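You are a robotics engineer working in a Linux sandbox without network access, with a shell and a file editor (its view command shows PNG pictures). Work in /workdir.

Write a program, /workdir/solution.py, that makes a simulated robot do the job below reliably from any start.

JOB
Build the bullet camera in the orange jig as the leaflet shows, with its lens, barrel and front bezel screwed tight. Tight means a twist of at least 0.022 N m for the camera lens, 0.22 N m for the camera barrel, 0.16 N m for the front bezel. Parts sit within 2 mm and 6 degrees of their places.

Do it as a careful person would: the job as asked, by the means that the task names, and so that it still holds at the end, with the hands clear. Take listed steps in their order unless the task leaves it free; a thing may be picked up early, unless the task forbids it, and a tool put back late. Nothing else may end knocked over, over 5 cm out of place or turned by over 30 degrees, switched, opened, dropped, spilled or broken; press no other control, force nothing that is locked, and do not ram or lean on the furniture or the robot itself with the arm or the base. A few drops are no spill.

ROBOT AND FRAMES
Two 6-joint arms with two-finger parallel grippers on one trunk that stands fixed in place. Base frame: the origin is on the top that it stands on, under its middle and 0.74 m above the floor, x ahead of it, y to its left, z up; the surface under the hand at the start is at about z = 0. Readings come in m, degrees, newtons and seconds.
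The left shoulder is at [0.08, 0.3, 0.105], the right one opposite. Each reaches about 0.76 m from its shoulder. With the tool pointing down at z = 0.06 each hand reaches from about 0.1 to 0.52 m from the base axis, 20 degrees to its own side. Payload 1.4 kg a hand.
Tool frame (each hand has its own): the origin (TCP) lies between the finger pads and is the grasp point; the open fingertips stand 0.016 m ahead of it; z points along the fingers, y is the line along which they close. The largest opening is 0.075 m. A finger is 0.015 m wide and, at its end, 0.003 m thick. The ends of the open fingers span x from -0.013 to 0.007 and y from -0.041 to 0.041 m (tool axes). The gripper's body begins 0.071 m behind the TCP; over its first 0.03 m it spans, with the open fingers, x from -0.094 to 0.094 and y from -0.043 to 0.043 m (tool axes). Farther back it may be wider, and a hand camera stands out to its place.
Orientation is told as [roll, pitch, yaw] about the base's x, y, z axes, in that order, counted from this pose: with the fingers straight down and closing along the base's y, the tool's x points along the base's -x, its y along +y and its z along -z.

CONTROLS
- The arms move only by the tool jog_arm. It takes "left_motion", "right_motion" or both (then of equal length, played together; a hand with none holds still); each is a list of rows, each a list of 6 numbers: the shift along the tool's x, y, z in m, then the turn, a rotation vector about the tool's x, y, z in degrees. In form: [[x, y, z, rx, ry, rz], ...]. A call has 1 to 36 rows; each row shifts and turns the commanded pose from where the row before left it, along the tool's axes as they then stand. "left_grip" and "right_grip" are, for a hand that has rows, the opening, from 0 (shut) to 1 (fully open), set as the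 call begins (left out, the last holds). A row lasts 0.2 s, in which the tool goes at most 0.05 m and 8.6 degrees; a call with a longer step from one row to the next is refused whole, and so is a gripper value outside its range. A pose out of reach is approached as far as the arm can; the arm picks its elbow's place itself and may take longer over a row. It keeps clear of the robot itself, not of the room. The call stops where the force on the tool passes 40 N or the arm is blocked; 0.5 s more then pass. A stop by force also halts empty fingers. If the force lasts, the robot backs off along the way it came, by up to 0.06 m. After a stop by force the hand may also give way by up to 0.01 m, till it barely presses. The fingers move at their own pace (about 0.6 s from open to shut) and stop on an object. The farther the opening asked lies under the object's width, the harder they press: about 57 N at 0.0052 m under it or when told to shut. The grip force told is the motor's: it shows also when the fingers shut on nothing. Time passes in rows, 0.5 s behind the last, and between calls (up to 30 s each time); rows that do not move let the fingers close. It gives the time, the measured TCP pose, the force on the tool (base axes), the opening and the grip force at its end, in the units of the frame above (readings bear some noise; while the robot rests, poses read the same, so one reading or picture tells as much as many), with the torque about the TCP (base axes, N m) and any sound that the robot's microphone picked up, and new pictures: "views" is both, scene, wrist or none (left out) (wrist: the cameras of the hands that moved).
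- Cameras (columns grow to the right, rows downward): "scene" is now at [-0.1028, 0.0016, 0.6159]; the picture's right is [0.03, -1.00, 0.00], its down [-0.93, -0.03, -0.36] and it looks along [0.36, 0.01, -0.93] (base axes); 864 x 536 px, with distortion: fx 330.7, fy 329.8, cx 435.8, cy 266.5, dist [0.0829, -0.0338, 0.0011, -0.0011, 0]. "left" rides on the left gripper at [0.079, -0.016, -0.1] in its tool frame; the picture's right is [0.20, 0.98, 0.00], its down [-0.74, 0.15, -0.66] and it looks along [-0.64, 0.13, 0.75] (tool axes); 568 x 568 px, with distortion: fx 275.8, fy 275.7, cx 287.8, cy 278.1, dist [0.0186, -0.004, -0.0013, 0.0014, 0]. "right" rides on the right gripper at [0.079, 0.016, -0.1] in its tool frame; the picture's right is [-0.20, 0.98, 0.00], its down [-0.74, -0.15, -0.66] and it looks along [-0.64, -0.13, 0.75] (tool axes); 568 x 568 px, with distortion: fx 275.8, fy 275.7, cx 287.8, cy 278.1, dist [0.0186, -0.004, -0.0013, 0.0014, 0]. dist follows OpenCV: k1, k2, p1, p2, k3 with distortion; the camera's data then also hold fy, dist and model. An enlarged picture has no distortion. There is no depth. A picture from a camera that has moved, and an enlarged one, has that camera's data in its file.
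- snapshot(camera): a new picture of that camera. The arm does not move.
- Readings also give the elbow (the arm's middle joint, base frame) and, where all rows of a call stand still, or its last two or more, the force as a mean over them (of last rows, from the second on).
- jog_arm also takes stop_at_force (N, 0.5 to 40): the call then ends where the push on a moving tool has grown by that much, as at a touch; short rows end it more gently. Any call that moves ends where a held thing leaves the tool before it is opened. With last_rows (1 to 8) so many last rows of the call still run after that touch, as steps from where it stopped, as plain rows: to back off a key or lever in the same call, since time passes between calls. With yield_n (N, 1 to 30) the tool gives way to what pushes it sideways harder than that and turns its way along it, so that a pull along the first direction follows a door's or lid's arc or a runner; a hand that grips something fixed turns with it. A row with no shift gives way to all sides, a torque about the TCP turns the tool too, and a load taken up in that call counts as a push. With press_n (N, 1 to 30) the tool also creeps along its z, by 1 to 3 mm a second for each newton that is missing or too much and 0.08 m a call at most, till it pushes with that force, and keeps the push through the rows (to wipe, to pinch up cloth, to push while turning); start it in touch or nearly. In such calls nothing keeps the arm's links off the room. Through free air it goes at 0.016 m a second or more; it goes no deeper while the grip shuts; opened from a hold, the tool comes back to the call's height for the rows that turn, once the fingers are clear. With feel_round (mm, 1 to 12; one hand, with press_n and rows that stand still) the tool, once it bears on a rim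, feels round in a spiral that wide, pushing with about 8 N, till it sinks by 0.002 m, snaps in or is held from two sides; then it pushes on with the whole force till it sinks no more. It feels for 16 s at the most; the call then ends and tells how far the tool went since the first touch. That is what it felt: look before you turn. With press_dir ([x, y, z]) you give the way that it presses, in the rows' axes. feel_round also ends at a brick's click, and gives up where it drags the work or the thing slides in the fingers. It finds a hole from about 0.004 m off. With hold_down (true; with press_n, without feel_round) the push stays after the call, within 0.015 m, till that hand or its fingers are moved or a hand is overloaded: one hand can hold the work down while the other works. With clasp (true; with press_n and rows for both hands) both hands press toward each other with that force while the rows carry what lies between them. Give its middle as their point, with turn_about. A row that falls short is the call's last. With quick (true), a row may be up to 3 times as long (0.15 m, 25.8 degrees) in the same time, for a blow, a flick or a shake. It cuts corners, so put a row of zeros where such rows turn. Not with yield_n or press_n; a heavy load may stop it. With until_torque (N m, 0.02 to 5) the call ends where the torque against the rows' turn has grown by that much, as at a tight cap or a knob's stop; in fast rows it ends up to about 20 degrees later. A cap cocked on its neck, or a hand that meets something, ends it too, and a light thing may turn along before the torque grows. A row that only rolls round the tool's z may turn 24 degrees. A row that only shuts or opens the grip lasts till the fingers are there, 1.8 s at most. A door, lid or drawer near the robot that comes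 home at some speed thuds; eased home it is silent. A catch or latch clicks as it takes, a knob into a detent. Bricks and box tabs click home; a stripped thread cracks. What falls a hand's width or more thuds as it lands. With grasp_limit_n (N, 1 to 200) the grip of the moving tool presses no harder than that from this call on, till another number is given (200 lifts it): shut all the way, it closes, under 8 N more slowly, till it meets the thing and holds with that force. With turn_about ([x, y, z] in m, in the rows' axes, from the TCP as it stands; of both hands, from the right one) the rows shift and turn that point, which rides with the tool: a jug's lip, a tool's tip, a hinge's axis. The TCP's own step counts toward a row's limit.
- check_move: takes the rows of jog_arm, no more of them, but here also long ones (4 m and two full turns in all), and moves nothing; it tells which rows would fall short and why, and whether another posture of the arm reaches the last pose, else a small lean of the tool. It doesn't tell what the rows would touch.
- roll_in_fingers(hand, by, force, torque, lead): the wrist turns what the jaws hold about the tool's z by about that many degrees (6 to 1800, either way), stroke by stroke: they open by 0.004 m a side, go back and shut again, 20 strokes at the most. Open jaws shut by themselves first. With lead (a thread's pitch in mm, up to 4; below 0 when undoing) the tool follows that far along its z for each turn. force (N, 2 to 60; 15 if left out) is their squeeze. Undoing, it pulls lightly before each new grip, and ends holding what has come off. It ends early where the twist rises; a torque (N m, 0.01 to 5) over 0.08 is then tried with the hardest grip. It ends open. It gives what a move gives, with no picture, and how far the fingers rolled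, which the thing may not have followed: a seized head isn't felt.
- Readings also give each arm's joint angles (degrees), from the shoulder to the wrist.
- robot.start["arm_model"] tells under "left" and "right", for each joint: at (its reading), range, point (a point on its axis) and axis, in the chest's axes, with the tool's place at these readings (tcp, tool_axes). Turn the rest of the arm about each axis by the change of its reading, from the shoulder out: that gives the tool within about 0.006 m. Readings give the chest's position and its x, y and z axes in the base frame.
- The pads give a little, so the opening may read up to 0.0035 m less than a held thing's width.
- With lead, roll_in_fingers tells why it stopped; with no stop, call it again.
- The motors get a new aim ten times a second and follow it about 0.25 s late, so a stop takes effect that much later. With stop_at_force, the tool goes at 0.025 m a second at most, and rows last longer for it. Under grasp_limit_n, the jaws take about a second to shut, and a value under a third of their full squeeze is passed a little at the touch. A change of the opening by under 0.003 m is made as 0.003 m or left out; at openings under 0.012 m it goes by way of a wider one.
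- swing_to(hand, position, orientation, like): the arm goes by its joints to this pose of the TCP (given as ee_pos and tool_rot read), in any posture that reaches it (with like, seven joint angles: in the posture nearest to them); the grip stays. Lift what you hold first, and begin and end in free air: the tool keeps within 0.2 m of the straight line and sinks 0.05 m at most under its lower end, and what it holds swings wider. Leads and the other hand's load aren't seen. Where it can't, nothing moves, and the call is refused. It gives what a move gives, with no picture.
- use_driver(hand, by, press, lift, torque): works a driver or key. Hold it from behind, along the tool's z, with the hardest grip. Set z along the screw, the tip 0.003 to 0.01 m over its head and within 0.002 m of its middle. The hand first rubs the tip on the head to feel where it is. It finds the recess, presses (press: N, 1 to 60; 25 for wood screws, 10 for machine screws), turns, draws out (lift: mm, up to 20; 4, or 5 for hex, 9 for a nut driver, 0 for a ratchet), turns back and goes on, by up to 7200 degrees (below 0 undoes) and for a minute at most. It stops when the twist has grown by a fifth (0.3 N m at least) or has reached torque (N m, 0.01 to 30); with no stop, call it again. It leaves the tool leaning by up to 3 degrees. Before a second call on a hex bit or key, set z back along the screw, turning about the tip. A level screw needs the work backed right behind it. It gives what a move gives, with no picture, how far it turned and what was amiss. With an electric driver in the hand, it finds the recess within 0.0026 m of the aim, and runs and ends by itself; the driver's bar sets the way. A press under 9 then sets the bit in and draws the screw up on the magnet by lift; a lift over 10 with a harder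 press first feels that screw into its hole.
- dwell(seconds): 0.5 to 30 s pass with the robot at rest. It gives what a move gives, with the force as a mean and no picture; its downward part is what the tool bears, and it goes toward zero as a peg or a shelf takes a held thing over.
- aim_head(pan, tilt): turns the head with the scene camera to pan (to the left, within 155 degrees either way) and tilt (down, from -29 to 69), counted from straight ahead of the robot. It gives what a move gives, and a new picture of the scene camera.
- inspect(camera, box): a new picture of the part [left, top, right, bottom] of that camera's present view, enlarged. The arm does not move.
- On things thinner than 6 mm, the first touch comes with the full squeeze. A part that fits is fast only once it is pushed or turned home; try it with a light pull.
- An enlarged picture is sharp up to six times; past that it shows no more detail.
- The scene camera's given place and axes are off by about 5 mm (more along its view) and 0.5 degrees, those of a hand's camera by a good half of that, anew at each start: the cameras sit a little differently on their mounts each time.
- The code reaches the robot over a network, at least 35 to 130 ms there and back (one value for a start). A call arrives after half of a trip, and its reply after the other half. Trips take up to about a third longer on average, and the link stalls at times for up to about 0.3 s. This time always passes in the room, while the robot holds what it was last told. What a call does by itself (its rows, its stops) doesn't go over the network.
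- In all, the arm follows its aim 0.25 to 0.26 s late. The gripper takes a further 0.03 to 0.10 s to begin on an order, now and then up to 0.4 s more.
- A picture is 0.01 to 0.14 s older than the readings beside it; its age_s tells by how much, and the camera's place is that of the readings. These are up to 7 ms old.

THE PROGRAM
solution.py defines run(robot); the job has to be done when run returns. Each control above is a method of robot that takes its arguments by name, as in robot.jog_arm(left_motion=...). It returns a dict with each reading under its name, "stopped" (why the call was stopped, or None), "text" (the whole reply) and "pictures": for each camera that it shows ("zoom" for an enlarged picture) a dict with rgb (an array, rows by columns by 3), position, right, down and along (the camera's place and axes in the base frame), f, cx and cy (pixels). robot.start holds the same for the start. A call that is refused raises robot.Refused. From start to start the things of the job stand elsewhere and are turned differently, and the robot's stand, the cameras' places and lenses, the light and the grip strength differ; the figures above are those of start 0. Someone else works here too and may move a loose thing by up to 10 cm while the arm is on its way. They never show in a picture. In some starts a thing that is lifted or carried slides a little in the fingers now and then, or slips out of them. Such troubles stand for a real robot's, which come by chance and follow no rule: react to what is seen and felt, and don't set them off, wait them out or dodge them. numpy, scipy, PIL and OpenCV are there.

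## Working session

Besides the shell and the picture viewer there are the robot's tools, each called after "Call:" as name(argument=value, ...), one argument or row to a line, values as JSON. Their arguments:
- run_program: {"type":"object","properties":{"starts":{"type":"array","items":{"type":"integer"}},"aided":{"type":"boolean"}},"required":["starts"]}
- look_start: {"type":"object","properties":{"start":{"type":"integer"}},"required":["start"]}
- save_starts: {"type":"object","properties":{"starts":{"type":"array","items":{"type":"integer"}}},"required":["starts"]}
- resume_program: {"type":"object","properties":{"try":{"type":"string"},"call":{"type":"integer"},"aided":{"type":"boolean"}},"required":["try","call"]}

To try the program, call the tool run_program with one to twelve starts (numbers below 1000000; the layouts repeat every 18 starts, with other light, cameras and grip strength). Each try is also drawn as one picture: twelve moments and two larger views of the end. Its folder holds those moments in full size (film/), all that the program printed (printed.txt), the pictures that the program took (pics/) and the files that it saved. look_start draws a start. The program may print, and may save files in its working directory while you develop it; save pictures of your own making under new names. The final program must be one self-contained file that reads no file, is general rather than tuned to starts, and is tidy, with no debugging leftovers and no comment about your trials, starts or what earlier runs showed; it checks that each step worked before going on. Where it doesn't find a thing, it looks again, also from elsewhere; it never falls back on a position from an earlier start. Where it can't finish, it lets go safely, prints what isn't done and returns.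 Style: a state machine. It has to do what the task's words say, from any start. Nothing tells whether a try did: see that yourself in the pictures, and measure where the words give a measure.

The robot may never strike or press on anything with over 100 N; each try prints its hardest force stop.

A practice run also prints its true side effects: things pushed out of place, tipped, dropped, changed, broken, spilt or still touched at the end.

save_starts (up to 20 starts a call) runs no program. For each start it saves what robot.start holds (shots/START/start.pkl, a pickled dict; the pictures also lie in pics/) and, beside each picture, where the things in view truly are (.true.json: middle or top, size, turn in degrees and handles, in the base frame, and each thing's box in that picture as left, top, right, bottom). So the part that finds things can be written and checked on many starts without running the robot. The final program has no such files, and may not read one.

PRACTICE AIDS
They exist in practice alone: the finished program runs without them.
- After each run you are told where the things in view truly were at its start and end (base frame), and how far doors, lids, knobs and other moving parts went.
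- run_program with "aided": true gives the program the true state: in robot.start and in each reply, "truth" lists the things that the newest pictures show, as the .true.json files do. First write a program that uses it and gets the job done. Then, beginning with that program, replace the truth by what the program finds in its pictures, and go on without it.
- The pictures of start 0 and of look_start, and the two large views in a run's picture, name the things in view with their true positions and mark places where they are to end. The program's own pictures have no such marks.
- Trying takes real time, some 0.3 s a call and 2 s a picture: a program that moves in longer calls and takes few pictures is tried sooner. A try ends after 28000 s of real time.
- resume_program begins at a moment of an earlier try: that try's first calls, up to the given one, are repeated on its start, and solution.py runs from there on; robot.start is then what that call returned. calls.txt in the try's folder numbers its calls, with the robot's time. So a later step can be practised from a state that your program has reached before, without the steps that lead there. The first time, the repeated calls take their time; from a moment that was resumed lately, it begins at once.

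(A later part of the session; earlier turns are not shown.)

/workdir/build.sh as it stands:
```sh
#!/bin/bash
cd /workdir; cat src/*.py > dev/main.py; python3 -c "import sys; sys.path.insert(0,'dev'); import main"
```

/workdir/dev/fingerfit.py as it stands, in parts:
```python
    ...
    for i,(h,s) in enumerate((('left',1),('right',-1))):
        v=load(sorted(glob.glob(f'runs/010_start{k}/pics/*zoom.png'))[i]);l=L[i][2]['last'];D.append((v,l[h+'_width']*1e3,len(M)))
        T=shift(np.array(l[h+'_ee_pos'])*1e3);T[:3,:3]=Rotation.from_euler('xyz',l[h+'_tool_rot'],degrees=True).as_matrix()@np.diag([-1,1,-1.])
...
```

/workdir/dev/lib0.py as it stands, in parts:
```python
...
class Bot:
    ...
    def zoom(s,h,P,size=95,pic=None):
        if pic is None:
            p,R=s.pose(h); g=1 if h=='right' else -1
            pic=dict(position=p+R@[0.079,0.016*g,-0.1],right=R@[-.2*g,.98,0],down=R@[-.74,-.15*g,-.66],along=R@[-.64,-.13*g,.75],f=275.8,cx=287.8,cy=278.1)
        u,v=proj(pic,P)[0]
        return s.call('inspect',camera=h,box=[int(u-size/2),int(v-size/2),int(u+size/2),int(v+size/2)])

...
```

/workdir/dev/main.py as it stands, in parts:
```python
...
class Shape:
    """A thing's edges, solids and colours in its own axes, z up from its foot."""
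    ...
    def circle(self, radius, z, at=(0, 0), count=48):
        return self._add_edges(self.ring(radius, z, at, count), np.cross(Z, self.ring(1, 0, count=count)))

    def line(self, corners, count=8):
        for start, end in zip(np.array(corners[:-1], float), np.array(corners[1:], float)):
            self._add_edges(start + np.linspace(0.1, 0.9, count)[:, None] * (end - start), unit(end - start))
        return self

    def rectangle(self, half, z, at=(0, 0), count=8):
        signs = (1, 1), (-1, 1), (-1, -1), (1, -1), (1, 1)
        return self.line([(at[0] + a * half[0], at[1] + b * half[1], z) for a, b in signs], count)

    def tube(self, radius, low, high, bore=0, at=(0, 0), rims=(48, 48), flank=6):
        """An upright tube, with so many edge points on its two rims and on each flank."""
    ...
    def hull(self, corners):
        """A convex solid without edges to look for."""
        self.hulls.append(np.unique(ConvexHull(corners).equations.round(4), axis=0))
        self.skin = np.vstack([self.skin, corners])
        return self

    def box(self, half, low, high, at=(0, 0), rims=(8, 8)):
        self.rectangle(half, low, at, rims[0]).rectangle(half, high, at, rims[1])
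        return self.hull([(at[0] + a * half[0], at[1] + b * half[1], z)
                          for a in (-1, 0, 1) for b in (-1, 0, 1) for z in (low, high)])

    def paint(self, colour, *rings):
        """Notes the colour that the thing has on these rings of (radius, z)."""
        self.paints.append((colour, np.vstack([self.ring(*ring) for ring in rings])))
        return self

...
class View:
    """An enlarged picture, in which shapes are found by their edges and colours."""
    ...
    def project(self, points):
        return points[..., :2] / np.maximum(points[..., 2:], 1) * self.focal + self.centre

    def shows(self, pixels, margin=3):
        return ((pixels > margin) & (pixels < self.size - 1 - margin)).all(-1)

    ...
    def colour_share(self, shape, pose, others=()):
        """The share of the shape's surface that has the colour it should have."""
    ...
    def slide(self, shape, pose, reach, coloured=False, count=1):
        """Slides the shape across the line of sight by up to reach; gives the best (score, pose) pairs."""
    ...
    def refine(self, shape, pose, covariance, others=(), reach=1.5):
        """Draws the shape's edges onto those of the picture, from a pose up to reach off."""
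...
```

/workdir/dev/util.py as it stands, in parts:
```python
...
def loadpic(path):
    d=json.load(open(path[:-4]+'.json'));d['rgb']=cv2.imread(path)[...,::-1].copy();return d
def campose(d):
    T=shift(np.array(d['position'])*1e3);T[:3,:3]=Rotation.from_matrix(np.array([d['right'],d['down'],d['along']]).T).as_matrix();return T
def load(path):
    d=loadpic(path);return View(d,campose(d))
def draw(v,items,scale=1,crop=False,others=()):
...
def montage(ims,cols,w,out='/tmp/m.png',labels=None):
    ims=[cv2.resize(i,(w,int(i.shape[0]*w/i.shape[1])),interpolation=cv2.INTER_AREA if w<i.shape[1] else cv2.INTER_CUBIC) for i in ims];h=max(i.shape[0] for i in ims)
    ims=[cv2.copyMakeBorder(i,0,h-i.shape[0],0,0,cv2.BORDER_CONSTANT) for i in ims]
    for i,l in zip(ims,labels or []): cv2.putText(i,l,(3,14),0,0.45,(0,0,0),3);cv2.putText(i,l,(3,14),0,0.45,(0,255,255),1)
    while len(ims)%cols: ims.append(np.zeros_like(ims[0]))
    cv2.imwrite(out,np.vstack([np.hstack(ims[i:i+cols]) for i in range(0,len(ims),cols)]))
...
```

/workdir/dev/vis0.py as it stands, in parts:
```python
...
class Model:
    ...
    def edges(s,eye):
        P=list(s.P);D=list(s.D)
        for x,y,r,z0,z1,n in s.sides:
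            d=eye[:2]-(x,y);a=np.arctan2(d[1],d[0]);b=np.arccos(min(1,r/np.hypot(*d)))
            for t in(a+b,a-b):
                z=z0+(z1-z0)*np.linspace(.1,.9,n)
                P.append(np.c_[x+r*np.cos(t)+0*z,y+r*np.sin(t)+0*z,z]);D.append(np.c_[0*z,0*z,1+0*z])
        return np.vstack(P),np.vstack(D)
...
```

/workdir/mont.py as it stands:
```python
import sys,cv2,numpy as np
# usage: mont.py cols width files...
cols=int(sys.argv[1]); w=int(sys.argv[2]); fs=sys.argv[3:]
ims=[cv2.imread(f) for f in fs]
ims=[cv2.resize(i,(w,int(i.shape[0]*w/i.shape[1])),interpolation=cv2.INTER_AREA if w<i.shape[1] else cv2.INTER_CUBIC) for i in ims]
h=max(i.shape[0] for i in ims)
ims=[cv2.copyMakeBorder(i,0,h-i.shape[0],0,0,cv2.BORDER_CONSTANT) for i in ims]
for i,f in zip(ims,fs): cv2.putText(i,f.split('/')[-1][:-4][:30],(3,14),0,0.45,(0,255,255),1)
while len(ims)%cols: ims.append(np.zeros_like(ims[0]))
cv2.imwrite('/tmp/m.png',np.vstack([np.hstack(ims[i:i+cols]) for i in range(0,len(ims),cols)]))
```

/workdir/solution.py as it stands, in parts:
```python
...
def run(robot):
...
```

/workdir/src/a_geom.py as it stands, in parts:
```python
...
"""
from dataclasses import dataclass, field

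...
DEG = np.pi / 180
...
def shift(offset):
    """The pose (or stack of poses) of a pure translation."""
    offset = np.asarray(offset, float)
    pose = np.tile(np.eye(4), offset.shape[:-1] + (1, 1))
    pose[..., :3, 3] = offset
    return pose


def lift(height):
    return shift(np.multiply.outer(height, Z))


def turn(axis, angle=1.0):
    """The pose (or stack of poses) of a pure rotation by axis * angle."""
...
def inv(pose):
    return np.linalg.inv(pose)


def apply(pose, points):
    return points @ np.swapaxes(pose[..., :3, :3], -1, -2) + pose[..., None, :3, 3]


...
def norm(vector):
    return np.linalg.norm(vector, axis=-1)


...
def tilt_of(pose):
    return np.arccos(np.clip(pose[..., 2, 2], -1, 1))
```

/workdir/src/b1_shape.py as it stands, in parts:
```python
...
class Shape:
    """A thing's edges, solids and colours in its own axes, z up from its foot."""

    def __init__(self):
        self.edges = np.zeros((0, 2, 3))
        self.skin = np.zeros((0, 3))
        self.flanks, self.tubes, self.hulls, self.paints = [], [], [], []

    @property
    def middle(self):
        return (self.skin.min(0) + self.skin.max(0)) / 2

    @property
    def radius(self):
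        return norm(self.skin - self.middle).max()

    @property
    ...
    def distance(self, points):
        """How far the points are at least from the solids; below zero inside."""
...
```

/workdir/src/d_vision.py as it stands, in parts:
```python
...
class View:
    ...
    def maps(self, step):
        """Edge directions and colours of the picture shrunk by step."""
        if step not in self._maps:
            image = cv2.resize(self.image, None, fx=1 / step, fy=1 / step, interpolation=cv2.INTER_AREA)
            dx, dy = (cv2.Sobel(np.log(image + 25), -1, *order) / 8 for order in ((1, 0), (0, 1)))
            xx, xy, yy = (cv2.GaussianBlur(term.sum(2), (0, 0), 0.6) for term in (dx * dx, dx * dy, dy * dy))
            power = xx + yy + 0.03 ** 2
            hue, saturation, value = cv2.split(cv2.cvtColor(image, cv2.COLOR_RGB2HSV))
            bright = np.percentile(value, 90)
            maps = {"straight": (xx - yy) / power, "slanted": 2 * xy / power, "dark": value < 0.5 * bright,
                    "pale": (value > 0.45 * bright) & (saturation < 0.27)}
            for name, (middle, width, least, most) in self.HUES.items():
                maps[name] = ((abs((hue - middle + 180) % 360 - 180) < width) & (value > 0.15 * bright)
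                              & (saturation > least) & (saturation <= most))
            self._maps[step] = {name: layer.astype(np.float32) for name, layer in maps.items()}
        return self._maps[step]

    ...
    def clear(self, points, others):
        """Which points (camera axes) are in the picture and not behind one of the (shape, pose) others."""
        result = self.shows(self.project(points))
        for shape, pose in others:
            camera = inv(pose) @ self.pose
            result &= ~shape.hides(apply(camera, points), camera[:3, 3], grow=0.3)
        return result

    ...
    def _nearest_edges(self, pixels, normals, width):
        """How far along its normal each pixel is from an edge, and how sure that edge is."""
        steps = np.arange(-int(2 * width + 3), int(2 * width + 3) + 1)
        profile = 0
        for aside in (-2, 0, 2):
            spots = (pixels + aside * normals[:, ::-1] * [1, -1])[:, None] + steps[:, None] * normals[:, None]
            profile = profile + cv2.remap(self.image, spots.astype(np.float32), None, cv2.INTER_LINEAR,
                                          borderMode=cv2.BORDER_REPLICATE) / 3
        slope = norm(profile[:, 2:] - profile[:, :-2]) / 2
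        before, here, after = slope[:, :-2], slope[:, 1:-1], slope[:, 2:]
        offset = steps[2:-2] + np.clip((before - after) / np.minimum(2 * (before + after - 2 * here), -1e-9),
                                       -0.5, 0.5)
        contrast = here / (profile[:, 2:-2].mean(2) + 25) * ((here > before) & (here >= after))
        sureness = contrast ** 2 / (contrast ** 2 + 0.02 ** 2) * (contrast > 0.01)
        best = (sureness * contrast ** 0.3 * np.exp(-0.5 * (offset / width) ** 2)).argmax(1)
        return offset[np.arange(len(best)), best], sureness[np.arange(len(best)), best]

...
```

View /tmp/m.png

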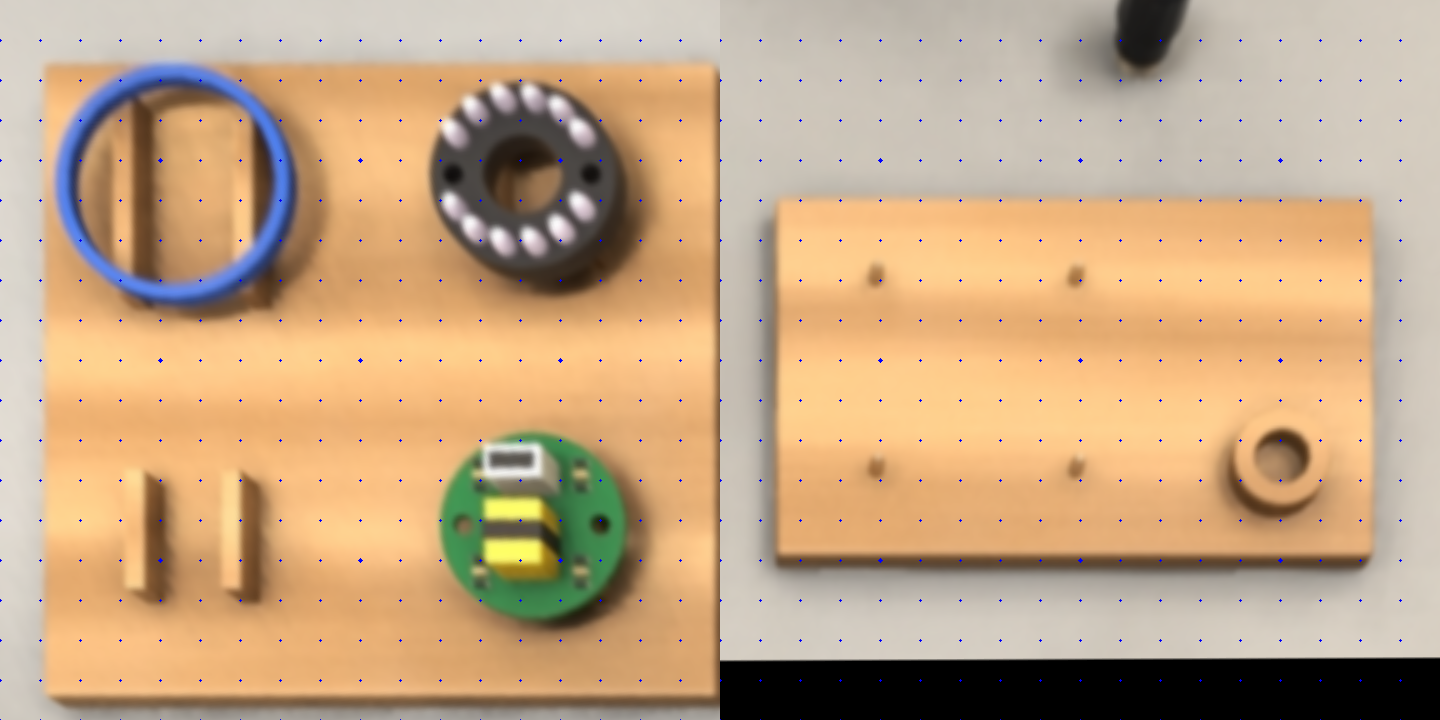

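```bash
cd /workdir && export OMP_NUM_THREADS=1 OPENBLAS_NUM_THREADS=1; cat > src/b2_kinds.py <<'E'

RODS = (-17, 0), (17, 0)


def jig_shape():
    shape = Shape().box((55, 40), 0, 6, rims=(12, 12)).box((30.2, 24.1), 6, 10, rims=(12, 0))
    shape.rectangle((30.2, 24.1), 18, count=12).rectangle((19.1, 14.9), 18, count=4)
    for a in (-1, 1):
        shape.box((6.4, 24.1), 10, 18, (a * 23.8, 0), (0, 0)).box((30.2, 5.4), 10, 18, (0, a * 18.7), (0, 0))
        for b in (-1, 1):
            shape.circle(3.7, 6, (a * 46.5, b * 31.2), 8)
    return shape.paint("orange", (22.5, 18))


def ribbed_board_shape():
    shape = Shape().box((85, 80), 0, 8, rims=(20, 20))
    for x, y, apart, half in (-44, 42, 15, 26), (44, 42, 12, 15), (44, -42, 12, 15), (-44, -42, 12, 15):
        for side in (-1, 1):
            shape.box((2.5, half), 8, 16, (x + side * apart, y), (0, 3))
    return shape.paint("wood", (75, 8), (25, 8))


def peg_board_shape():
    shape = Shape().box((75, 45), 0, 8, rims=(20, 20)).tube(11.5, 8, 15, 7.3, (50, -24), (16, 16), 0)
    for at in (-50, -24), (-50, 24), (0, -24), (0, 24):
        shape.tube(2, 8, 12, at=at, rims=(0, 0), flank=1)
    return shape.paint("wood", (38, 8), (15, 8))


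def leaflet_shape():
    corners = [(-210, 20, 265), (-210, -96, 0), (210, -96, 0), (210, 20, 265)]
    return Shape().line(corners, 40).hull(corners + [(-210, 96, 0), (210, 96, 0)])


def cap_shape():
    shape = Shape().box((16.6, 12.6), 0, 13, rims=(4, 0)).tube(29, 13, 22.8).tube(24, 22.8, 35)
    for at in RODS:
        shape.tube(4, 35, 39, at=at, rims=(12, 12), flank=2).tube(2, 39, 71, at=at, rims=(0, 0), flank=12)
        shape.tube(1.6, 71, 77, at=at, rims=(0, 0), flank=0)
    return shape.paint("pale", (10, 35), (22, 35))


def ring_shape():
    return Shape().tube(29, 0, 3.6, 25.4, rims=(48, 48), flank=0).paint("blue", (27.2, 3.6))


def board_shape(thickness=1.6, bore=0):
    shape = Shape().tube(23, 0, thickness, bore, flank=0)
    for at in RODS:
        shape.circle(2.5, thickness, at, 16)
    return shape


def power_board_shape():
    shape = board_shape().box((7, 7.6), 1.6, 10.3, (0, -0.6), (5, 5)).box((7, 2.9), 1.6, 10.7, (0, 12), (4, 4))
    return shape.rectangle((5.5, 1.25), 10.7, (0, 12), 4).paint("green", (21, 1.6))


def sensor_board_shape():
    shape = board_shape().tube(9.5, 1.6, 13.5, 6.35, rims=(32, 32), flank=4)
    return shape.rectangle((3.5, 3.5), 2.4, (0, 16), 3).rectangle((3.5, 3.5), 2.4, (0, -16), 3).paint("red", (21.3, 1.6))


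def diode_ring_shape():
    shape = board_shape(6, 9.73)
    for angle in np.array([30, 54, 78, 102, 126, 150]) * DEG:
        for side in (-18, 18):
            shape.tube(2.6, 6, 10, at=(side * np.cos(angle), side * np.sin(angle)), rims=(8, 0), flank=1)
    return shape.paint("dark", (12, 6))


def lens_shape():
    shape = Shape().tube(6, 0, 7, rims=(24, 24), flank=3).tube(7.1, 7, 16, rims=(24, 0), flank=5)
    shape.tube(8.5, 16, 30, rims=(24, 32), flank=8).circle(6.5, 30, count=16)
    return shape.paint("dark", (8.5, 27), (8.5, 19), (7.1, 10))


def sleeve_shape(radius, bore, height, colour):
    shape = Shape().tube(radius, 0, height, bore, rims=(32, 32))
    return shape.paint(colour, ((radius + bore) / 2, height), (radius, height / 2))


def barrel_shape():
    shape = Shape().tube(29, 0, 58, 24.6, rims=(48, 0), flank=12).tube(26.1, 58, 65, 24.6, rims=(0, 48), flank=2)
    return shape.circle(29, 45.8).circle(29, 48.8).circle(29, 58).paint("pale", (29, 30), (29, 53))


def bezel_shape():
    return Shape().tube(30, 0, 13.8, rims=(64, 64)).circle(22.2, 13.8).paint("dark", (26, 13.8), (30, 7))


FINGERTIP = 15.5


def finger_shape(opening):
    """The outlines of both fingers as the hand's own camera sees them."""
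    shape = Shape()
    for side in (-1, 1):
        for corners, count in (([(5, 0, 14.9), (-4.6, 0, 14.9)], 4), ([(6.6, 0.3, 14.9), (6.6, 2, 14.9)], 2),
                               ([(-4.6, 0, 14.9), (-17.6, 0, 0), (-41, 1.65, -25)], 10),
                               ([(6.6, 3.05, 14), (6.6, 7.65, -12.2), (6.6, 15.1, -30)], 12)):
            shape.line((np.array(corners) + Y * opening / 2) * [1, side, 1], count)
    shape.skin = shape.edges[:, 0]
    return shape


@cache
def hand_shape(opening):
    """The solids of a gripper with its camera and motor."""
    shape = Shape()
    sections = [(FINGERTIP, -6, 3), (-12, -29, 7.7), (-42, -54, 19), (-71, -94, 24)]
    for side in (-1, 1):
        rings = np.array([[(x, side * (opening / 2 + y), z) for x in (7, (7 + back) / 2, back) for y in (0, thick)]
                          for z, back, thick in sections])
        for low, high in zip(rings, rings[1:]):
            shape.hull(np.linspace(low, high, 6).reshape(-1, 3))
    shape.box((51, 46), -92, -71, (-44, 0), (0, 0)).box((20, 36), -130, -94, (85, 0), (0, 0))
    return shape.tube(32, -200, -92, at=(-44, 0), rims=(0, 0), flank=0)


@dataclass(eq=False)
class Kind:
    """A sort of thing: its look, how many turns leave it alike (0: any), and where and how hard it is held."""
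    name: str
    shape: Shape
    symmetry: int = 0
    grip: tuple = ()
    squeeze: float = 20
    may_lie: bool = False


JIG = Kind("jig", jig_shape(), 2)
RIBBED_BOARD = Kind("ribbed board", ribbed_board_shape(), 1)
PEG_BOARD = Kind("peg board", peg_board_shape(), 1)
LEAFLET = Kind("leaflet", leaflet_shape(), 1)
# A grip is a band of the part: (radius, lowest z, highest z).
CAP = Kind("tail cap", cap_shape(), 2, (29, 13, 23))
RING = Kind("sealing ring", ring_shape(), 0, (29, 0, 3.6))
POWER = Kind("power board", power_board_shape(), 1, (23, 0, 1.6))
BRASS = Kind("brass spacer", sleeve_shape(5, 2.54, 12, "brass"), 0, (5, 0, 12), may_lie=True)
SENSOR = Kind("sensor board", sensor_board_shape(), 2, (9.5, 1.6, 13.5))
LENS = Kind("camera lens", lens_shape(), 0, (8.5, 16, 30), may_lie=True)
NYLON = Kind("nylon spacer", sleeve_shape(5, 2.54, 14, "pale"), 0, (5, 0, 14), may_lie=True)
DIODES = Kind("diode ring", diode_ring_shape(), 2, (23, 0, 6))
HOOD = Kind("lens hood", sleeve_shape(12.5, 9.2, 16.8, "dark"), 0, (12.5, 0, 17), may_lie=True)
BARREL = Kind("camera barrel", barrel_shape(), 0, (29, 36, 58), may_lie=True)
BEZEL = Kind("front bezel", bezel_shape(), 0, (30, 0, 14))

E
sed -i 's/^from dataclasses import dataclass, field/from dataclasses import dataclass, field\nfrom functools import cache/' src/a_geom.py; ./build.sh; rm -f /tmp/m.png; cat > t.py <<'E'
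import sys; sys.path.insert(0,'dev')
from util import *
ims=[]
for k in(9,10,5):
    tr=json.load(open(f'shots/{k}/pics/000_scene.true.json'))['things']
    for l in pickle.load(open(f'runs/010_start{k}/log.pkl','rb')): tr+=l[2].get('truth',[])
    for c in('left','right'): tr+=json.load(open(f'shots/{k}/pics/000_{c}.true.json'))['things']
    t=[t for t in tr if t['name']=='leaflet'][0]
    d=loadpic(sorted(glob.glob(f'runs/010_start{k}/pics/*scene.png'))[-1]);K=np.array([[d['f'],0,d['cx']],[0,d['fy'],d['cy']],[0,0,1]]);d['rgb']=cv2.undistort(d['rgb'],K,np.array(d['dist']));v=View(d,campose(d))
    T=inv(v.pose)@shift([*np.array(t['centre'][:2])*1e3,0])@turn(Z,t['yaw']*DEG);R=[]
    for yt in range(-40,80,5):
        c=[(-210,yt,265),(-210,-96,0),(210,-96,0),(210,yt,265)];S=Shape().line(c,40).hull(c+[(-210,96,0),(210,96,0)])
        F=v.refine(S,v.slide(S,T,15)[0][1],np.diag((np.array([10,10,10,.5,.5,1])*U)**2),reach=5);R.append((round(F.score,2),yt,S,F))
    print([(float(r[0]),r[1]) for r in sorted(R,key=lambda r:-r[0])[:4]]);r=max(R,key=lambda r:r[0]);ims.append(draw(v,[(r[2],r[3].pose)])[:200,100:700])
montage(ims,3,600)
E
python3 t.py
```

```text
[(0.99, 45), (0.99, 50), (0.99, 55), (0.99, 60)]
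[(0.98, 40), (0.98, 45), (0.98, 50), (0.98, 55)]
[(1.0, 50), (1.0, 55), (1.0, 60), (1.0, 65)]
```

View /tmp/m.png

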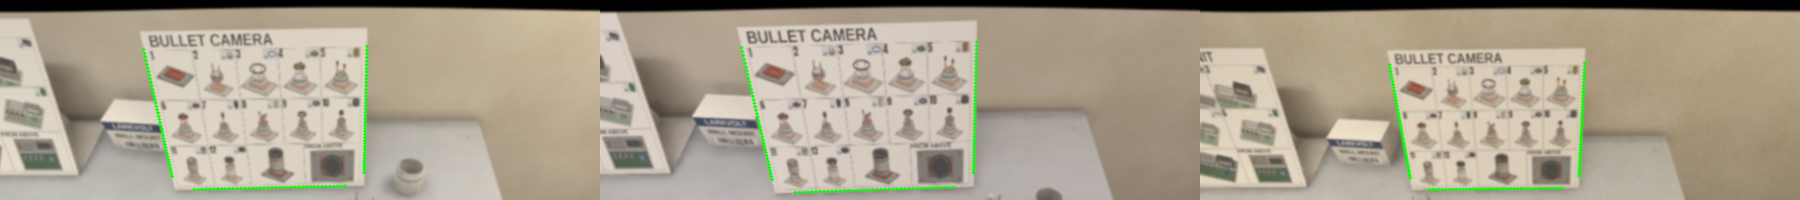

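```bash
cd /workdir && export OMP_NUM_THREADS=1 OPENBLAS_NUM_THREADS=1; python3 - <<'E'
s=open('src/b2_kinds.py').read()
s=s.replace('''    corners = [(-210, 20, 265), (-210, -96, 0), (210, -96, 0), (210, 20, 265)]
    return Shape().line(corners, 40).hull(corners + [(-210, 96, 0), (210, 96, 0)])''','''    corners = [(-210, 55, 265), (-210, -96, 0), (210, -96, 0), (210, 55, 265), (-210, 55, 265)]
    return Shape().line(corners, 40).hull(corners + [(-210, 96, 0), (210, 96, 0)])''')
open('src/b2_kinds.py','w').write(s)
E
cat > src/e_search.py <<'E'

# ---------------------------------------------------------------- searching

WORK_AREA = np.array([[-40, -580], [680, 520]])
ARM_FEET = {"left": np.array([60.0, 300, 0]), "right": np.array([60.0, -300, 0])}


def trunk_shape():
    shape = Shape().tube(58, 0, 15, rims=(0, 0)).box((35, 42), 0, 250, (-5, 0), (0, 0))
    for foot in ARM_FEET.values():
        shape.tube(50, 0, 65, at=foot[:2], rims=(0, 0))
    return shape


TRUNK = trunk_shape(), np.eye(4)


def spread(across, up, tilt, yaw):
    """A covariance from standard deviations in mm and degrees."""
    return np.diag(np.square([across, across, up, tilt * DEG, tilt * DEG, yaw * DEG]))


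def table_grid(pitch):
    xs, ys = np.meshgrid(*(np.arange(low, high, pitch) for low, high in WORK_AREA.T))
    return np.c_[xs.ravel(), ys.ravel(), np.zeros(xs.size)]


def gap(shape, poses, solids):
    """The least distance between the shape, at each of the poses, and the (shape, pose) solids."""
    result = np.full(poses.shape[:-2], np.inf)
    middles = apply(poses, shape.middle[None])
    for other, pose in solids:
        if norm(middles - apply(pose, other.middle)).min() < shape.radius + other.radius + 25:
            relative = inv(pose) @ poses
            result = np.minimum(result, other.distance(apply(relative, shape.skin)).min(-1))
            result = np.minimum(result, shape.distance(apply(inv(relative), other.skin)).min(-1))
    return result


def attitudes(kind, toppled):
    """The ways in which a thing may rest at the origin: upright, or else leaning and lying."""
    if toppled:
        leans = (15, 30, 90, 103, 180) if kind.may_lie else (15, 30)
        poses = [turn(Z, way * DEG) @ turn(X, lean * DEG) for lean in leans
                 for way in range(0, 360, 360 if lean == 180 else 15 if lean > 45 else 60)]
    elif kind.symmetry:
        step = np.clip(7 / kind.shape.radius, 3 * DEG, 12 * DEG)
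        poses = turn(Z, np.arange(0, 2 * np.pi / kind.symmetry, step))
    else:
        poses = [np.eye(4)]
    return [lift(-apply(pose, kind.shape.skin)[:, 2].min()) @ pose for pose in poses]


def rest_along_sight(view, shape, pose, solids):
    """Moves a pose along the line of sight until the shape rests on the table or on the solids."""
    ray = apply(pose, shape.middle)[0] - view.pose[:3, 3]
    heights = np.arange(0, 25.0) - apply(pose, shape.skin)[:, 2].min()
    poses = shift(heights[:, None] * ray / ray[2]) @ pose
    free = gap(shape, poses, solids) > -0.6
    return poses[free.argmax()] if free.any() else None


def search(views, kind, solids, toppled=False):
    """Where the views may show a thing of this kind: (score, pose) pairs, the likeliest first."""
    shape, hits = kind.shape, []
    reach = max(50, 1.5 * shape.radius)
    spots, ways = table_grid(1.8 * reach), attitudes(kind, toppled)
    for view in views:
        seen = apply(inv(view.pose), spots)
        for spot in spots[(seen[:, 2] > 100) & view.shows(view.project(seen), -reach * view.focal / seen[:, 2:])]:
            for way in ways:
                hits += [(score, view, view.pose @ pose)
                         for score, pose in view.slide(shape, inv(view.pose) @ shift(spot) @ way, reach, True, 3)]
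    found, tried = [], []
    for _, view, pose in sorted(hits, key=lambda hit: -hit[0])[:300]:
        pose = rest_along_sight(view, shape, pose, solids)
        if pose is None or (np.clip(pose[:2, 3], *WORK_AREA) != pose[:2, 3]).any():
            continue
        if len(tried) == 24:
            break
        if sum(norm(pose[:3, 3] - place) < 10 for place in tried) >= 4:
            continue
        tried.append(pose[:3, 3])
        fit = view.refine(shape, inv(view.pose) @ pose, spread(5, 5, 8 if kind.grip else 0.5, 10), solids,
                          np.clip(shape.radius / 12, 1, 5))
        if fit.share_seen > 0.45:
            colour = view.colour_share(shape, fit.pose, solids)
            found.append((fit.score * (0.6 + 0.4 * colour) * fit.share_seen ** 0.2, view.pose @ fit.pose))
    return sorted(found, key=lambda hit: -hit[0])

E
sed -i 's/^from functools import cache/from functools import cache, cached_property/' src/a_geom.py; sed -i 's/    @property/    @cached_property/' src/b1_shape.py; ./build.sh; cat > dev/tsearch.py <<'E'
from util import *
for k in map(int,sys.argv[1:]):
    tr=json.load(open(f'shots/{k}/pics/000_scene.true.json'))['things']
    for l in pickle.load(open(f'runs/010_start{k}/log.pkl','rb')): tr+=l[2].get('truth',[])
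    for c in('left','right'): tr+=json.load(open(f'shots/{k}/pics/000_{c}.true.json'))['things']
    d=loadpic(sorted(glob.glob(f'runs/010_start{k}/pics/*scene.png'))[-1]);K=np.array([[d['f'],0,d['cx']],[0,d['fy'],d['cy']],[0,0,1]]);d['rgb']=cv2.undistort(d['rgb'],K,np.array(d['dist']));ov=View(d,campose(d))
    V=[load(f) for f in sorted(glob.glob(f'runs/010_start{k}/pics/*zoom.png'))[-6:]];solids=[TRUNK];out=[];t0=time.time()
    for kind in(LEAFLET,JIG,RIBBED_BOARD,PEG_BOARD,BARREL,CAP,BEZEL,RING,POWER,DIODES,SENSOR,HOOD,LENS,BRASS,BRASS,NYLON,NYLON):
        t=time.time();F=search([ov] if kind is LEAFLET else V,kind,solids);top=''
        if kind.grip and(not F or F[0][0]<.7): F=sorted(F+search(V,kind,solids,True),key=lambda h:-h[0]);top='T'
        if not F: out.append(kind.name+' NONE');continue
        C=np.array([t['centre'] for t in tr if t['name'].replace(' parts','')==kind.name]).reshape(-1,3)*1e3;mid=lambda T:apply(T,kind.shape.middle)[0]
        if not len(C): C=mid(F[0][1])[None]
        e=np.array([norm((C-mid(T))[:,:2]).min() for s,T in F]);S=np.array([s for s,T in F]);good=e<22
        out.append('%s%s %.0f/%.0f%s'%(kind.name.replace('camera ','')[:3],top,100*max(S[good],default=0),100*max(S[~good],default=0),'' if good[0] else ' !!!')+(' t%.0f'%(tilt_of(F[0][1])/DEG) if tilt_of(F[0][1])>5*DEG else ''))
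        solids.append((kind.shape,F[0][1]))
    print(k,'%.0fs'%(time.time()-t0),' '.join(out),flush=True)
E
(python3 dev/tsearch.py 0 1 & python3 dev/tsearch.py 2 3; wait)
```

```text
2 234s lea 92/73 jig 79/33 rib 65/25 peg 88/49 bar 76/43 tai 84/38 fro 92/31 sea 84/40 pow 86/42 dio 86/40 sen 90/42 len 71/53 len 71/56 braT 77/81 !!! t110 braT 77/63 t179 nyl 88/59 nyl 82/59
0 286s lea 90/97 !!! jig 90/33 rib 40/55 !!! peg 90/52 bar 71/45 tai 81/41 fro 93/48 seaT 72/49 pow 89/46 dio 80/41 senT 56/35 t12 lenT 89/76 t179 lenT 76/66 t91 bra 90/54 bra 84/54 nyl 86/69 nyl 87/69
3 221s lea 91/76 jig 90/41 rib 70/41 peg 75/47 bar 71/42 tai 86/41 fro 90/39 sea 83/31 pow 86/38 dio 83/42 senT 63/40 t12 lenT 90/65 t178 len 73/53 bra 72/56 t5 bra 71/56 nyl 92/54 nyl 92/54
1 255s lea 88/47 jig 87/46 rib 68/24 peg 86/49 bar 73/39 tai 81/46 fro 92/31 sea 79/27 pow 85/40 dio 81/42 sen 82/38 lenT 85/82 t179 lenT 69/75 !!! t21 bra 79/52 bra 77/52 nyl 88/50 nyl 85/50
```

```bash
cd /workdir && export OMP_NUM_THREADS=1 OPENBLAS_NUM_THREADS=1; rm -f /tmp/m.png; cat > t.py <<'E'
import sys; sys.path.insert(0,'dev')
from util import *
import cProfile,pstats
cv2.setNumThreads(1)
V=[load(f) for f in sorted(glob.glob(f'runs/010_start0/pics/*zoom.png'))[-6:]]
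ims=[];lab=[]
def go():
  for kind in(RIBBED_BOARD,BARREL,CAP,RING,HOOD,BRASS,NYLON):
    t=time.time();F=search(V,kind,[TRUNK]);print(kind.name,time.time()-t)
    seen=[]
    for s,T in F:
        if any(norm(T[:3,3]-p)<15 for p in seen) or len(seen)==3: continue
        seen.append(T[:3,3]);v=min(V,key=lambda v:(abs(v.project(apply(inv(v.pose),T[:3,3]))-v.size/2)/v.size).max())
        ims.append(draw(v,[(kind.shape,inv(v.pose)@T)],4 if kind.shape.radius<25 else 2 if kind.grip else 1,True));lab.append('%s %.2f'%(kind.name,s))
cProfile.run('go()','/tmp/p');pstats.Stats('/tmp/p').sort_stats('cumtime').print_stats(16)
montage(ims,7,230,labels=lab)
E
python3 t.py | grep -v '^$' | cut -c1-130
```

```text
ribbed board 22.046282052993774
camera barrel 1.4209480285644531
tail cap 16.071417570114136
sealing ring 1.122035264968872
lens hood 2.7091526985168457
brass spacer 1.7537751197814941
nylon spacer 1.6755852699279785
Thu Dec 24 09:57:50 2026    /tmp/p
         6657362 function calls (6657355 primitive calls) in 47.523 seconds
   Ordered by: cumulative time
   List reduced from 234 to 16 due to restriction <16>
   ncalls  tottime  percall  cumtime  percall filename:lineno(function)
        1    0.000    0.000   47.523   47.523 {built-in method builtins.exec}
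        1    0.000    0.000   47.523   47.523 <string>:1(<module>)
        1    0.018    0.018   47.523   47.523 /workdir/t.py:7(go)
        7    0.204    0.029   46.783    6.683 /workdir/dev/main.py:650(search)
     7022    1.816    0.000   35.688    0.005 /workdir/dev/main.py:524(slide)
    21066    1.063    0.000   16.469    0.001 /workdir/dev/main.py:514(_correlate)
     8051    0.309    0.000   11.827    0.001 /workdir/dev/main.py:490(outline)
     8051    1.748    0.000   10.341    0.001 /workdir/dev/main.py:176(outline)
    16417    6.480    0.000    9.919    0.001 /workdir/dev/main.py:188(hides)
    21066    9.078    0.000    9.078    0.000 {matchTemplate}
   493950    6.786    0.000    6.786    0.000 {method 'reduce' of 'numpy.ufunc' objects}
      360    0.019    0.000    4.966    0.014 /workdir/dev/main.py:641(rest_along_sight)
      360    0.015    0.000    4.890    0.014 /workdir/dev/main.py:615(gap)
      168    0.342    0.002    4.870    0.029 /workdir/dev/main.py:563(refine)
      478    1.612    0.003    4.568    0.010 /workdir/dev/main.py:207(distance)
   122111    0.113    0.000    3.552    0.000 {method 'max' of 'numpy.ndarray' objects}
```

View /tmp/m.png

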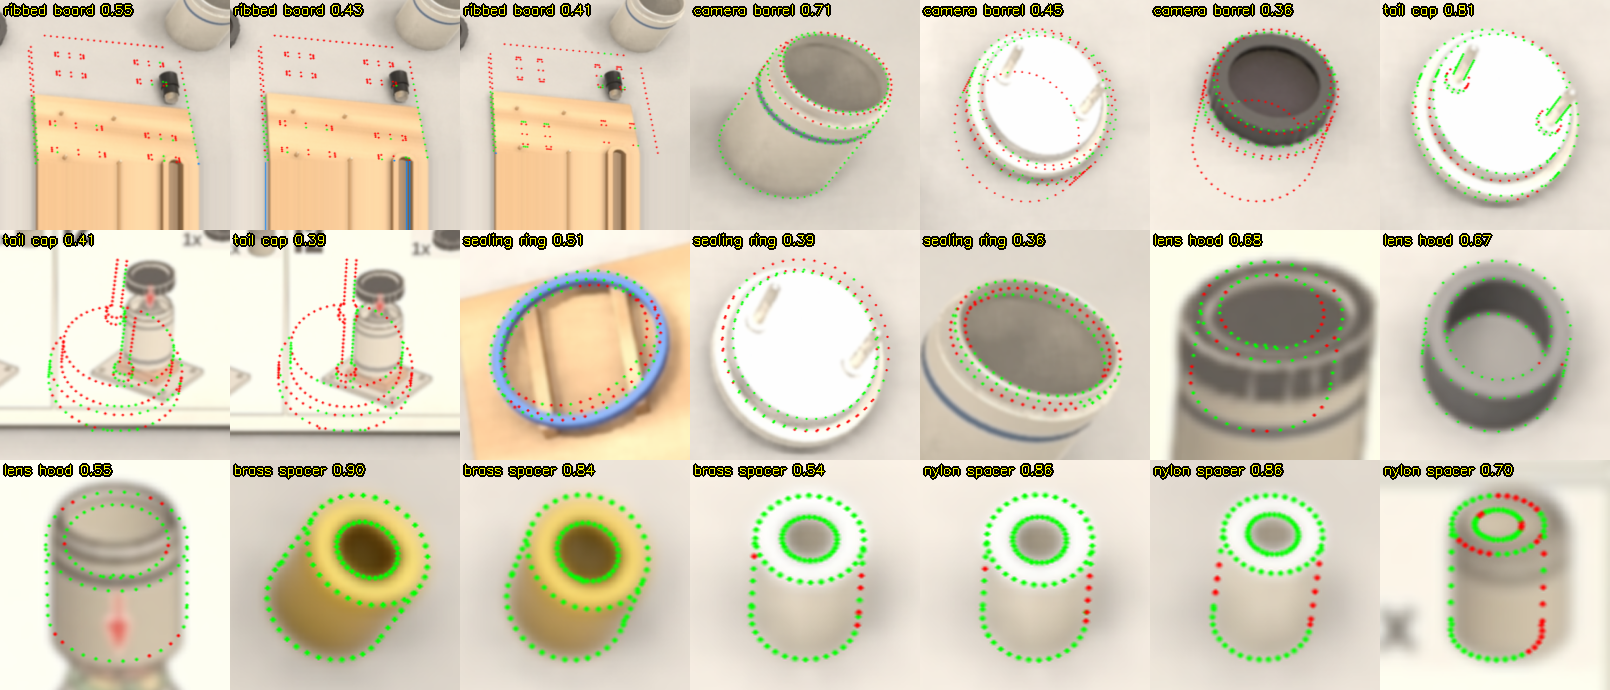

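```bash
cd /workdir && export OMP_NUM_THREADS=1 OPENBLAS_NUM_THREADS=1; python3 - <<'E'
s=open('src/e_search.py').read()
s=s[:s.index('def attitudes')]+'''def attitudes(kind, toppled):
    """The ways in which a thing may rest, about its middle: upright, or else leaning and lying."""
    if toppled:
        leans = (14, 28, 90, 103) if kind.may_lie else (14, 28)
        turns = [turn(Z, way * DEG) @ turn(X, lean * DEG)
                 for lean in leans for way in range(0, 360, 15 if lean > 45 else 45)]
    else:
        step = np.clip(7 / kind.shape.radius, 3 * DEG, 10 * DEG)
        turns = turn(Z, np.arange(0, 2 * np.pi / kind.symmetry, step) if kind.symmetry else [0])
    return np.array(turns) @ shift(-kind.shape.middle)


def rest_along_sight(view, shape, pose, solids):
    """Moves a pose along the line of sight until the shape rests on the table or on the solids."""
    ray = apply(pose, shape.middle)[0] - view.pose[:3, 3]
    heights = np.arange(0, 25, 2) - apply(pose, shape.skin)[:, 2].min()
    for moved in shift(heights[:, None] * ray / ray[2]) @ pose:
        if gap(shape, moved, solids) > -1.5:
            return moved
    return None


def propose(views, kind, solids, toppled):
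    """Yields (view, place) for the spots that look most like a thing of this kind."""
    shape, hits, places = kind.shape, [], []
    reach = max(60, 1.5 * shape.radius)
    spots = table_grid(1.9 * reach) + Z * shape.middle[2]
    for view in views:
        seen = apply(inv(view.pose), spots)
        for spot in spots[(seen[:, 2] > 100) & view.shows(view.project(seen), -reach * view.focal / seen[:, 2:])]:
            for way in attitudes(kind, toppled)[::7 if kind.grip else 1]:
                hits += [(score, view, view.pose @ pose)
                         for score, pose in view.slide(shape, inv(view.pose) @ shift(spot) @ way, reach, True, 4)]
    for _, view, pose in sorted(hits, key=lambda hit: -hit[0]):
        ray = apply(pose, shape.middle)[0] - view.pose[:3, 3]
        place = view.pose[:3, 3] + ray * (shape.middle[2] - view.pose[2, 3]) / ray[2]
        outside = (np.clip(place[:2], *WORK_AREA) != place[:2]).any()
        if outside or any(norm(place - other) < 0.7 * shape.radius + 4 for other in places):
            continue
        if view.shows(view.project(apply(inv(view.pose) @ pose, shape.skin))).mean() > 0.8:
            places.append(place)
            pose = rest_along_sight(view, shape, pose, solids)
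            if pose is not None and view.clear(apply(inv(view.pose) @ pose, shape.skin), solids).mean() > 0.4:
                yield view, apply(pose, shape.middle)[0]


def identify(view, kind, place, solids):
    """The likeliest (score, pose) of a thing of this kind whose middle is near place."""
    shape = kind.shape
    loose = spread(5, 5, 8 if kind.grip else 0.5, 10)
    best = 0, None
    for toppled in (False, True) if kind.grip else (False,):
        starts = [view.slide(shape, inv(view.pose) @ shift(place) @ way, 6 + shape.radius / 6, True)[0]
                  for way in attitudes(kind, toppled)]
        for _, pose in sorted(starts, key=lambda start: -start[0])[:4]:
            if toppled and kind.symmetry:
                pose = view.refine(shape, pose, loose, solids).pose
                pose = max((view.slide(shape, pose @ shift(shape.middle) @ way, 2)[0]
                            for way in attitudes(kind, False)), key=lambda start: start[0])[1]
            fit = view.match(shape, pose, loose, solids)
            score = fit.score * (0.5 + 0.5 * view.colour_share(shape, fit.pose, solids))
            score *= min(1, 0.4 + fit.share_seen) * (0.95 if toppled else 1)
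            if score > best[0]:
                best = score, view.pose @ fit.pose
        if best[0] > 0.8:
            break
    return best

'''
open('src/e_search.py','w').write(s)
s=open('src/d_vision.py').read()
s=s.rstrip()+'''

    def match(self, shape, pose, covariance, others=()):
        """Refines a pose, also from a little nearer and farther, where an edge may have caught its neighbour."""
        best = self.refine(shape, pose, covariance, others, np.clip(shape.radius / 15, 0.8, 5))
        middle = apply(best.pose, shape.middle)[0]
        for farther in (-1.3, 1.3, -2.6, 2.6):
            if best.score < 0.8:
                start = shift(middle * min(farther / shape.radius, farther / 30, key=abs)) @ pose
                fit = self.refine(shape, self.slide(shape, start, 3)[0][1], covariance, others, 0.6)
                best = fit if fit.score > best.score + 0.02 else best
        return best

'''
s=s.replace('"dark": value < 0.5 * bright','"dark": (value < 0.6 * bright) & (value * saturation < 0.15 * bright)')
open('src/d_vision.py','w').write(s)
s=open('src/b2_kinds.py').read()
s=s.replace("shape.paint(colour, ((radius + bore) / 2, height), (radius, height / 2))","shape.paint(colour, ((radius + bore) / 2, height), (radius, 0.7 * height), (radius, 0.3 * height))")
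open('src/b2_kinds.py','w').write(s)
s=open('dev/tsearch.py').read()
s=s.replace("for k in map","from itertools import islice\ncv2.setNumThreads(1)\ndef search(V,kind,solids,top=False): return sorted([r for r in[identify(v,kind,p,solids) for v,p in islice(propose(V,kind,solids,top),4)] if r[0]],key=lambda h:-h[0])\nfor k in map").replace("[ov] if kind is LEAFLET else V","V if kind.grip else [ov]").replace("F[0][0]<.7","F[0][0]<.6")
open('dev/tsearch.py','w').write(s)
E
./build.sh; (python3 dev/tsearch.py 0 1 2 3 4 5 6 7 8 & python3 dev/tsearch.py 9 10 11 12 13 14 15 16 17; wait)
```

```text
0 136s lea 0/64 !!! jig 78/32 rib 72/37 peg 82/61 bar 72/62 tai 81/30 froT 0/51 !!! t30 sea 82/27 powT 89/47 dio 86/60 senT 49/52 !!! len 74/78 !!! t103 len 0/69 !!! t23 bra 84/44 bra 78/44 nyl 87/73 nyl 0/86 !!!
9 197s lea 0/75 !!! jig 36/31 rib 0/38 !!! peg 0/63 !!! bar 72/55 taiT 0/44 !!! froT 0/41 !!! t5 sea 0/67 !!! powT 0/39 !!! t21 dioT 0/49 !!! senT 0/33 !!! t22 len 0/71 !!! lenT 0/57 !!! t32 bra 62/62 !!! t90 bra 62/45 nyl 87/87 nyl 0/87 !!! t98
1 118s lea 80/58 jig 84/33 rib 65/33 peg 80/64 bar 72/43 tai 81/46 fro 92/57 sea 90/27 powT 85/34 dio 81/49 sen 82/40 len 93/66 len 58/74 !!! t15 bra 73/44 bra 67/44 nyl 87/86 nyl 83/86 !!! t95
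10 134s lea 0/77 !!! jig 86/39 rib 66/49 peg 86/62 barT 0/64 !!! t91 tai 85/41 fro 89/65 seaT 85/34 powT 83/37 dio 86/51 sen 86/29 len 91/69 len 0/73 !!! t28 bra 81/47 bra 70/64 nyl 95/83 nyl 93/83
2 136s lea 64/64 jig 70/42 rib 72/43 peg 90/60 barT 0/63 !!! t91 tai 82/43 fro 94/60 seaT 81/37 powT 88/35 dio 85/50 sen 93/29 len 73/68 len 73/65 bra 62/44 t5 bra 61/44 t6 nyl 88/86 nyl 0/86 !!! t99
11 109s lea 0/57 !!! jig 81/32 rib 68/37 peg 82/61 bar 72/50 tai 81/44 fro 93/64 sea 75/34 pow 83/36 dio 83/49 sen 91/35 len 92/68 len 55/71 !!! t34 bra 71/46 bra 68/50 t6 nyl 89/87 nyl 87/87
Still running in the background as job /tmp/bash_jobs.1000/513ea1a9a07e (pid 2341).
```

```bash
cd /workdir && kill -- -$(cat /tmp/bash_jobs.1000/513ea1a9a07e/pid); export OMP_NUM_THREADS=1 OPENBLAS_NUM_THREADS=1; rm -f /tmp/m.png; python3 - <<'E'
s=open('src/e_search.py').read()
s=s.replace("shape.skin))).mean() > 0.8:","shape.skin))).mean() > (0.8 if kind.grip else 0.5):")
s=s.replace("""        ray = apply(pose, shape.middle)[0] - view.pose[:3, 3]
        place""","""        ray = apply(pose, shape.middle)[0] - view.pose[:3, 3]
        place""").replace("reach = max(60, 1.5 * shape.radius)","reach = np.clip(shape.radius, 60, 90)")
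open('src/e_search.py','w').write(s)
s=open('src/d_vision.py').read()
a=s.index("        profile = 0\n");b=s.index("        before, here")
s=s[:a]+'''        profiles = []
        for aside in (-2, 0, 2):
            spots = (pixels + aside * normals[:, ::-1] * [1, -1])[:, None] + steps[:, None] * normals[:, None]
            profiles.append(cv2.remap(self.image, spots.astype(np.float32), None, cv2.INTER_LINEAR,
                                      borderMode=cv2.BORDER_REPLICATE))
        profile = np.mean(profiles, 0)
        slope = norm(profile[:, 2:] - profile[:, :-2]) / 2
        cross_slope = norm(profiles[2] - profiles[0])[:, 2:-2] / 4
'''+s[b:]
s=s.replace("((here > before) & (here >= after))","((here > before) & (here >= after) & (here > 2.5 * cross_slope))")
open('src/d_vision.py','w').write(s)
s=open('dev/tsearch.py').read()
s=s.replace("        solids.append(","""        for m in(good,~good):
            if m.any() and(S[m][0]<.7 if m is good else S[m][0]>.5):
                T=F[m.argmax()][1];v=min(V,key=lambda v:(abs(v.project(apply(inv(v.pose),T[:3,3]))-v.size/2)/v.size).max()) if kind.grip else ov
                ims.append(draw(v,[(kind.shape,inv(v.pose)@T)],4 if kind.shape.radius<25 else 2,True,solids));lab.append('%d %s %.2f %s'%(k,kind.name,S[m][0],m is good))
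        solids.append(""").replace("for k in map","ims=[];lab=[]\nfor k in map")+"montage(ims[:32],8,220,'/tmp/m%s.png'%sys.argv[1],lab)\n"
open('dev/tsearch.py','w').write(s)
E
./build.sh; (python3 dev/tsearch.py 1 & python3 dev/tsearch.py 2; wait); python3 mont.py 1 1760 /tmp/m1.png /tmp/m2.png
```

```text
1 158s lea 84/72 jig 77/33 rib 53/34 peg 73/56 bar 69/35 tai 73/25 fro 92/25 sea 75/27 pow 78/33 dio 74/33 sen 74/18 len 84/39 len 50/64 !!! t15 bra 67/40 bra 63/40 nyl 81/48 nyl 76/81 !!!
2 198s lea 90/75 jig 57/37 rib 56/33 peg 78/49 bar 72/46 tai 75/24 fro 92/27 seaT 78/37 powT 80/29 dio 78/25 senT 81/43 len 0/75 !!! len 68/62 braT 59/64 !!! t111 braT 59/64 !!! nyl 77/78 !!! t92 nyl 77/76
```

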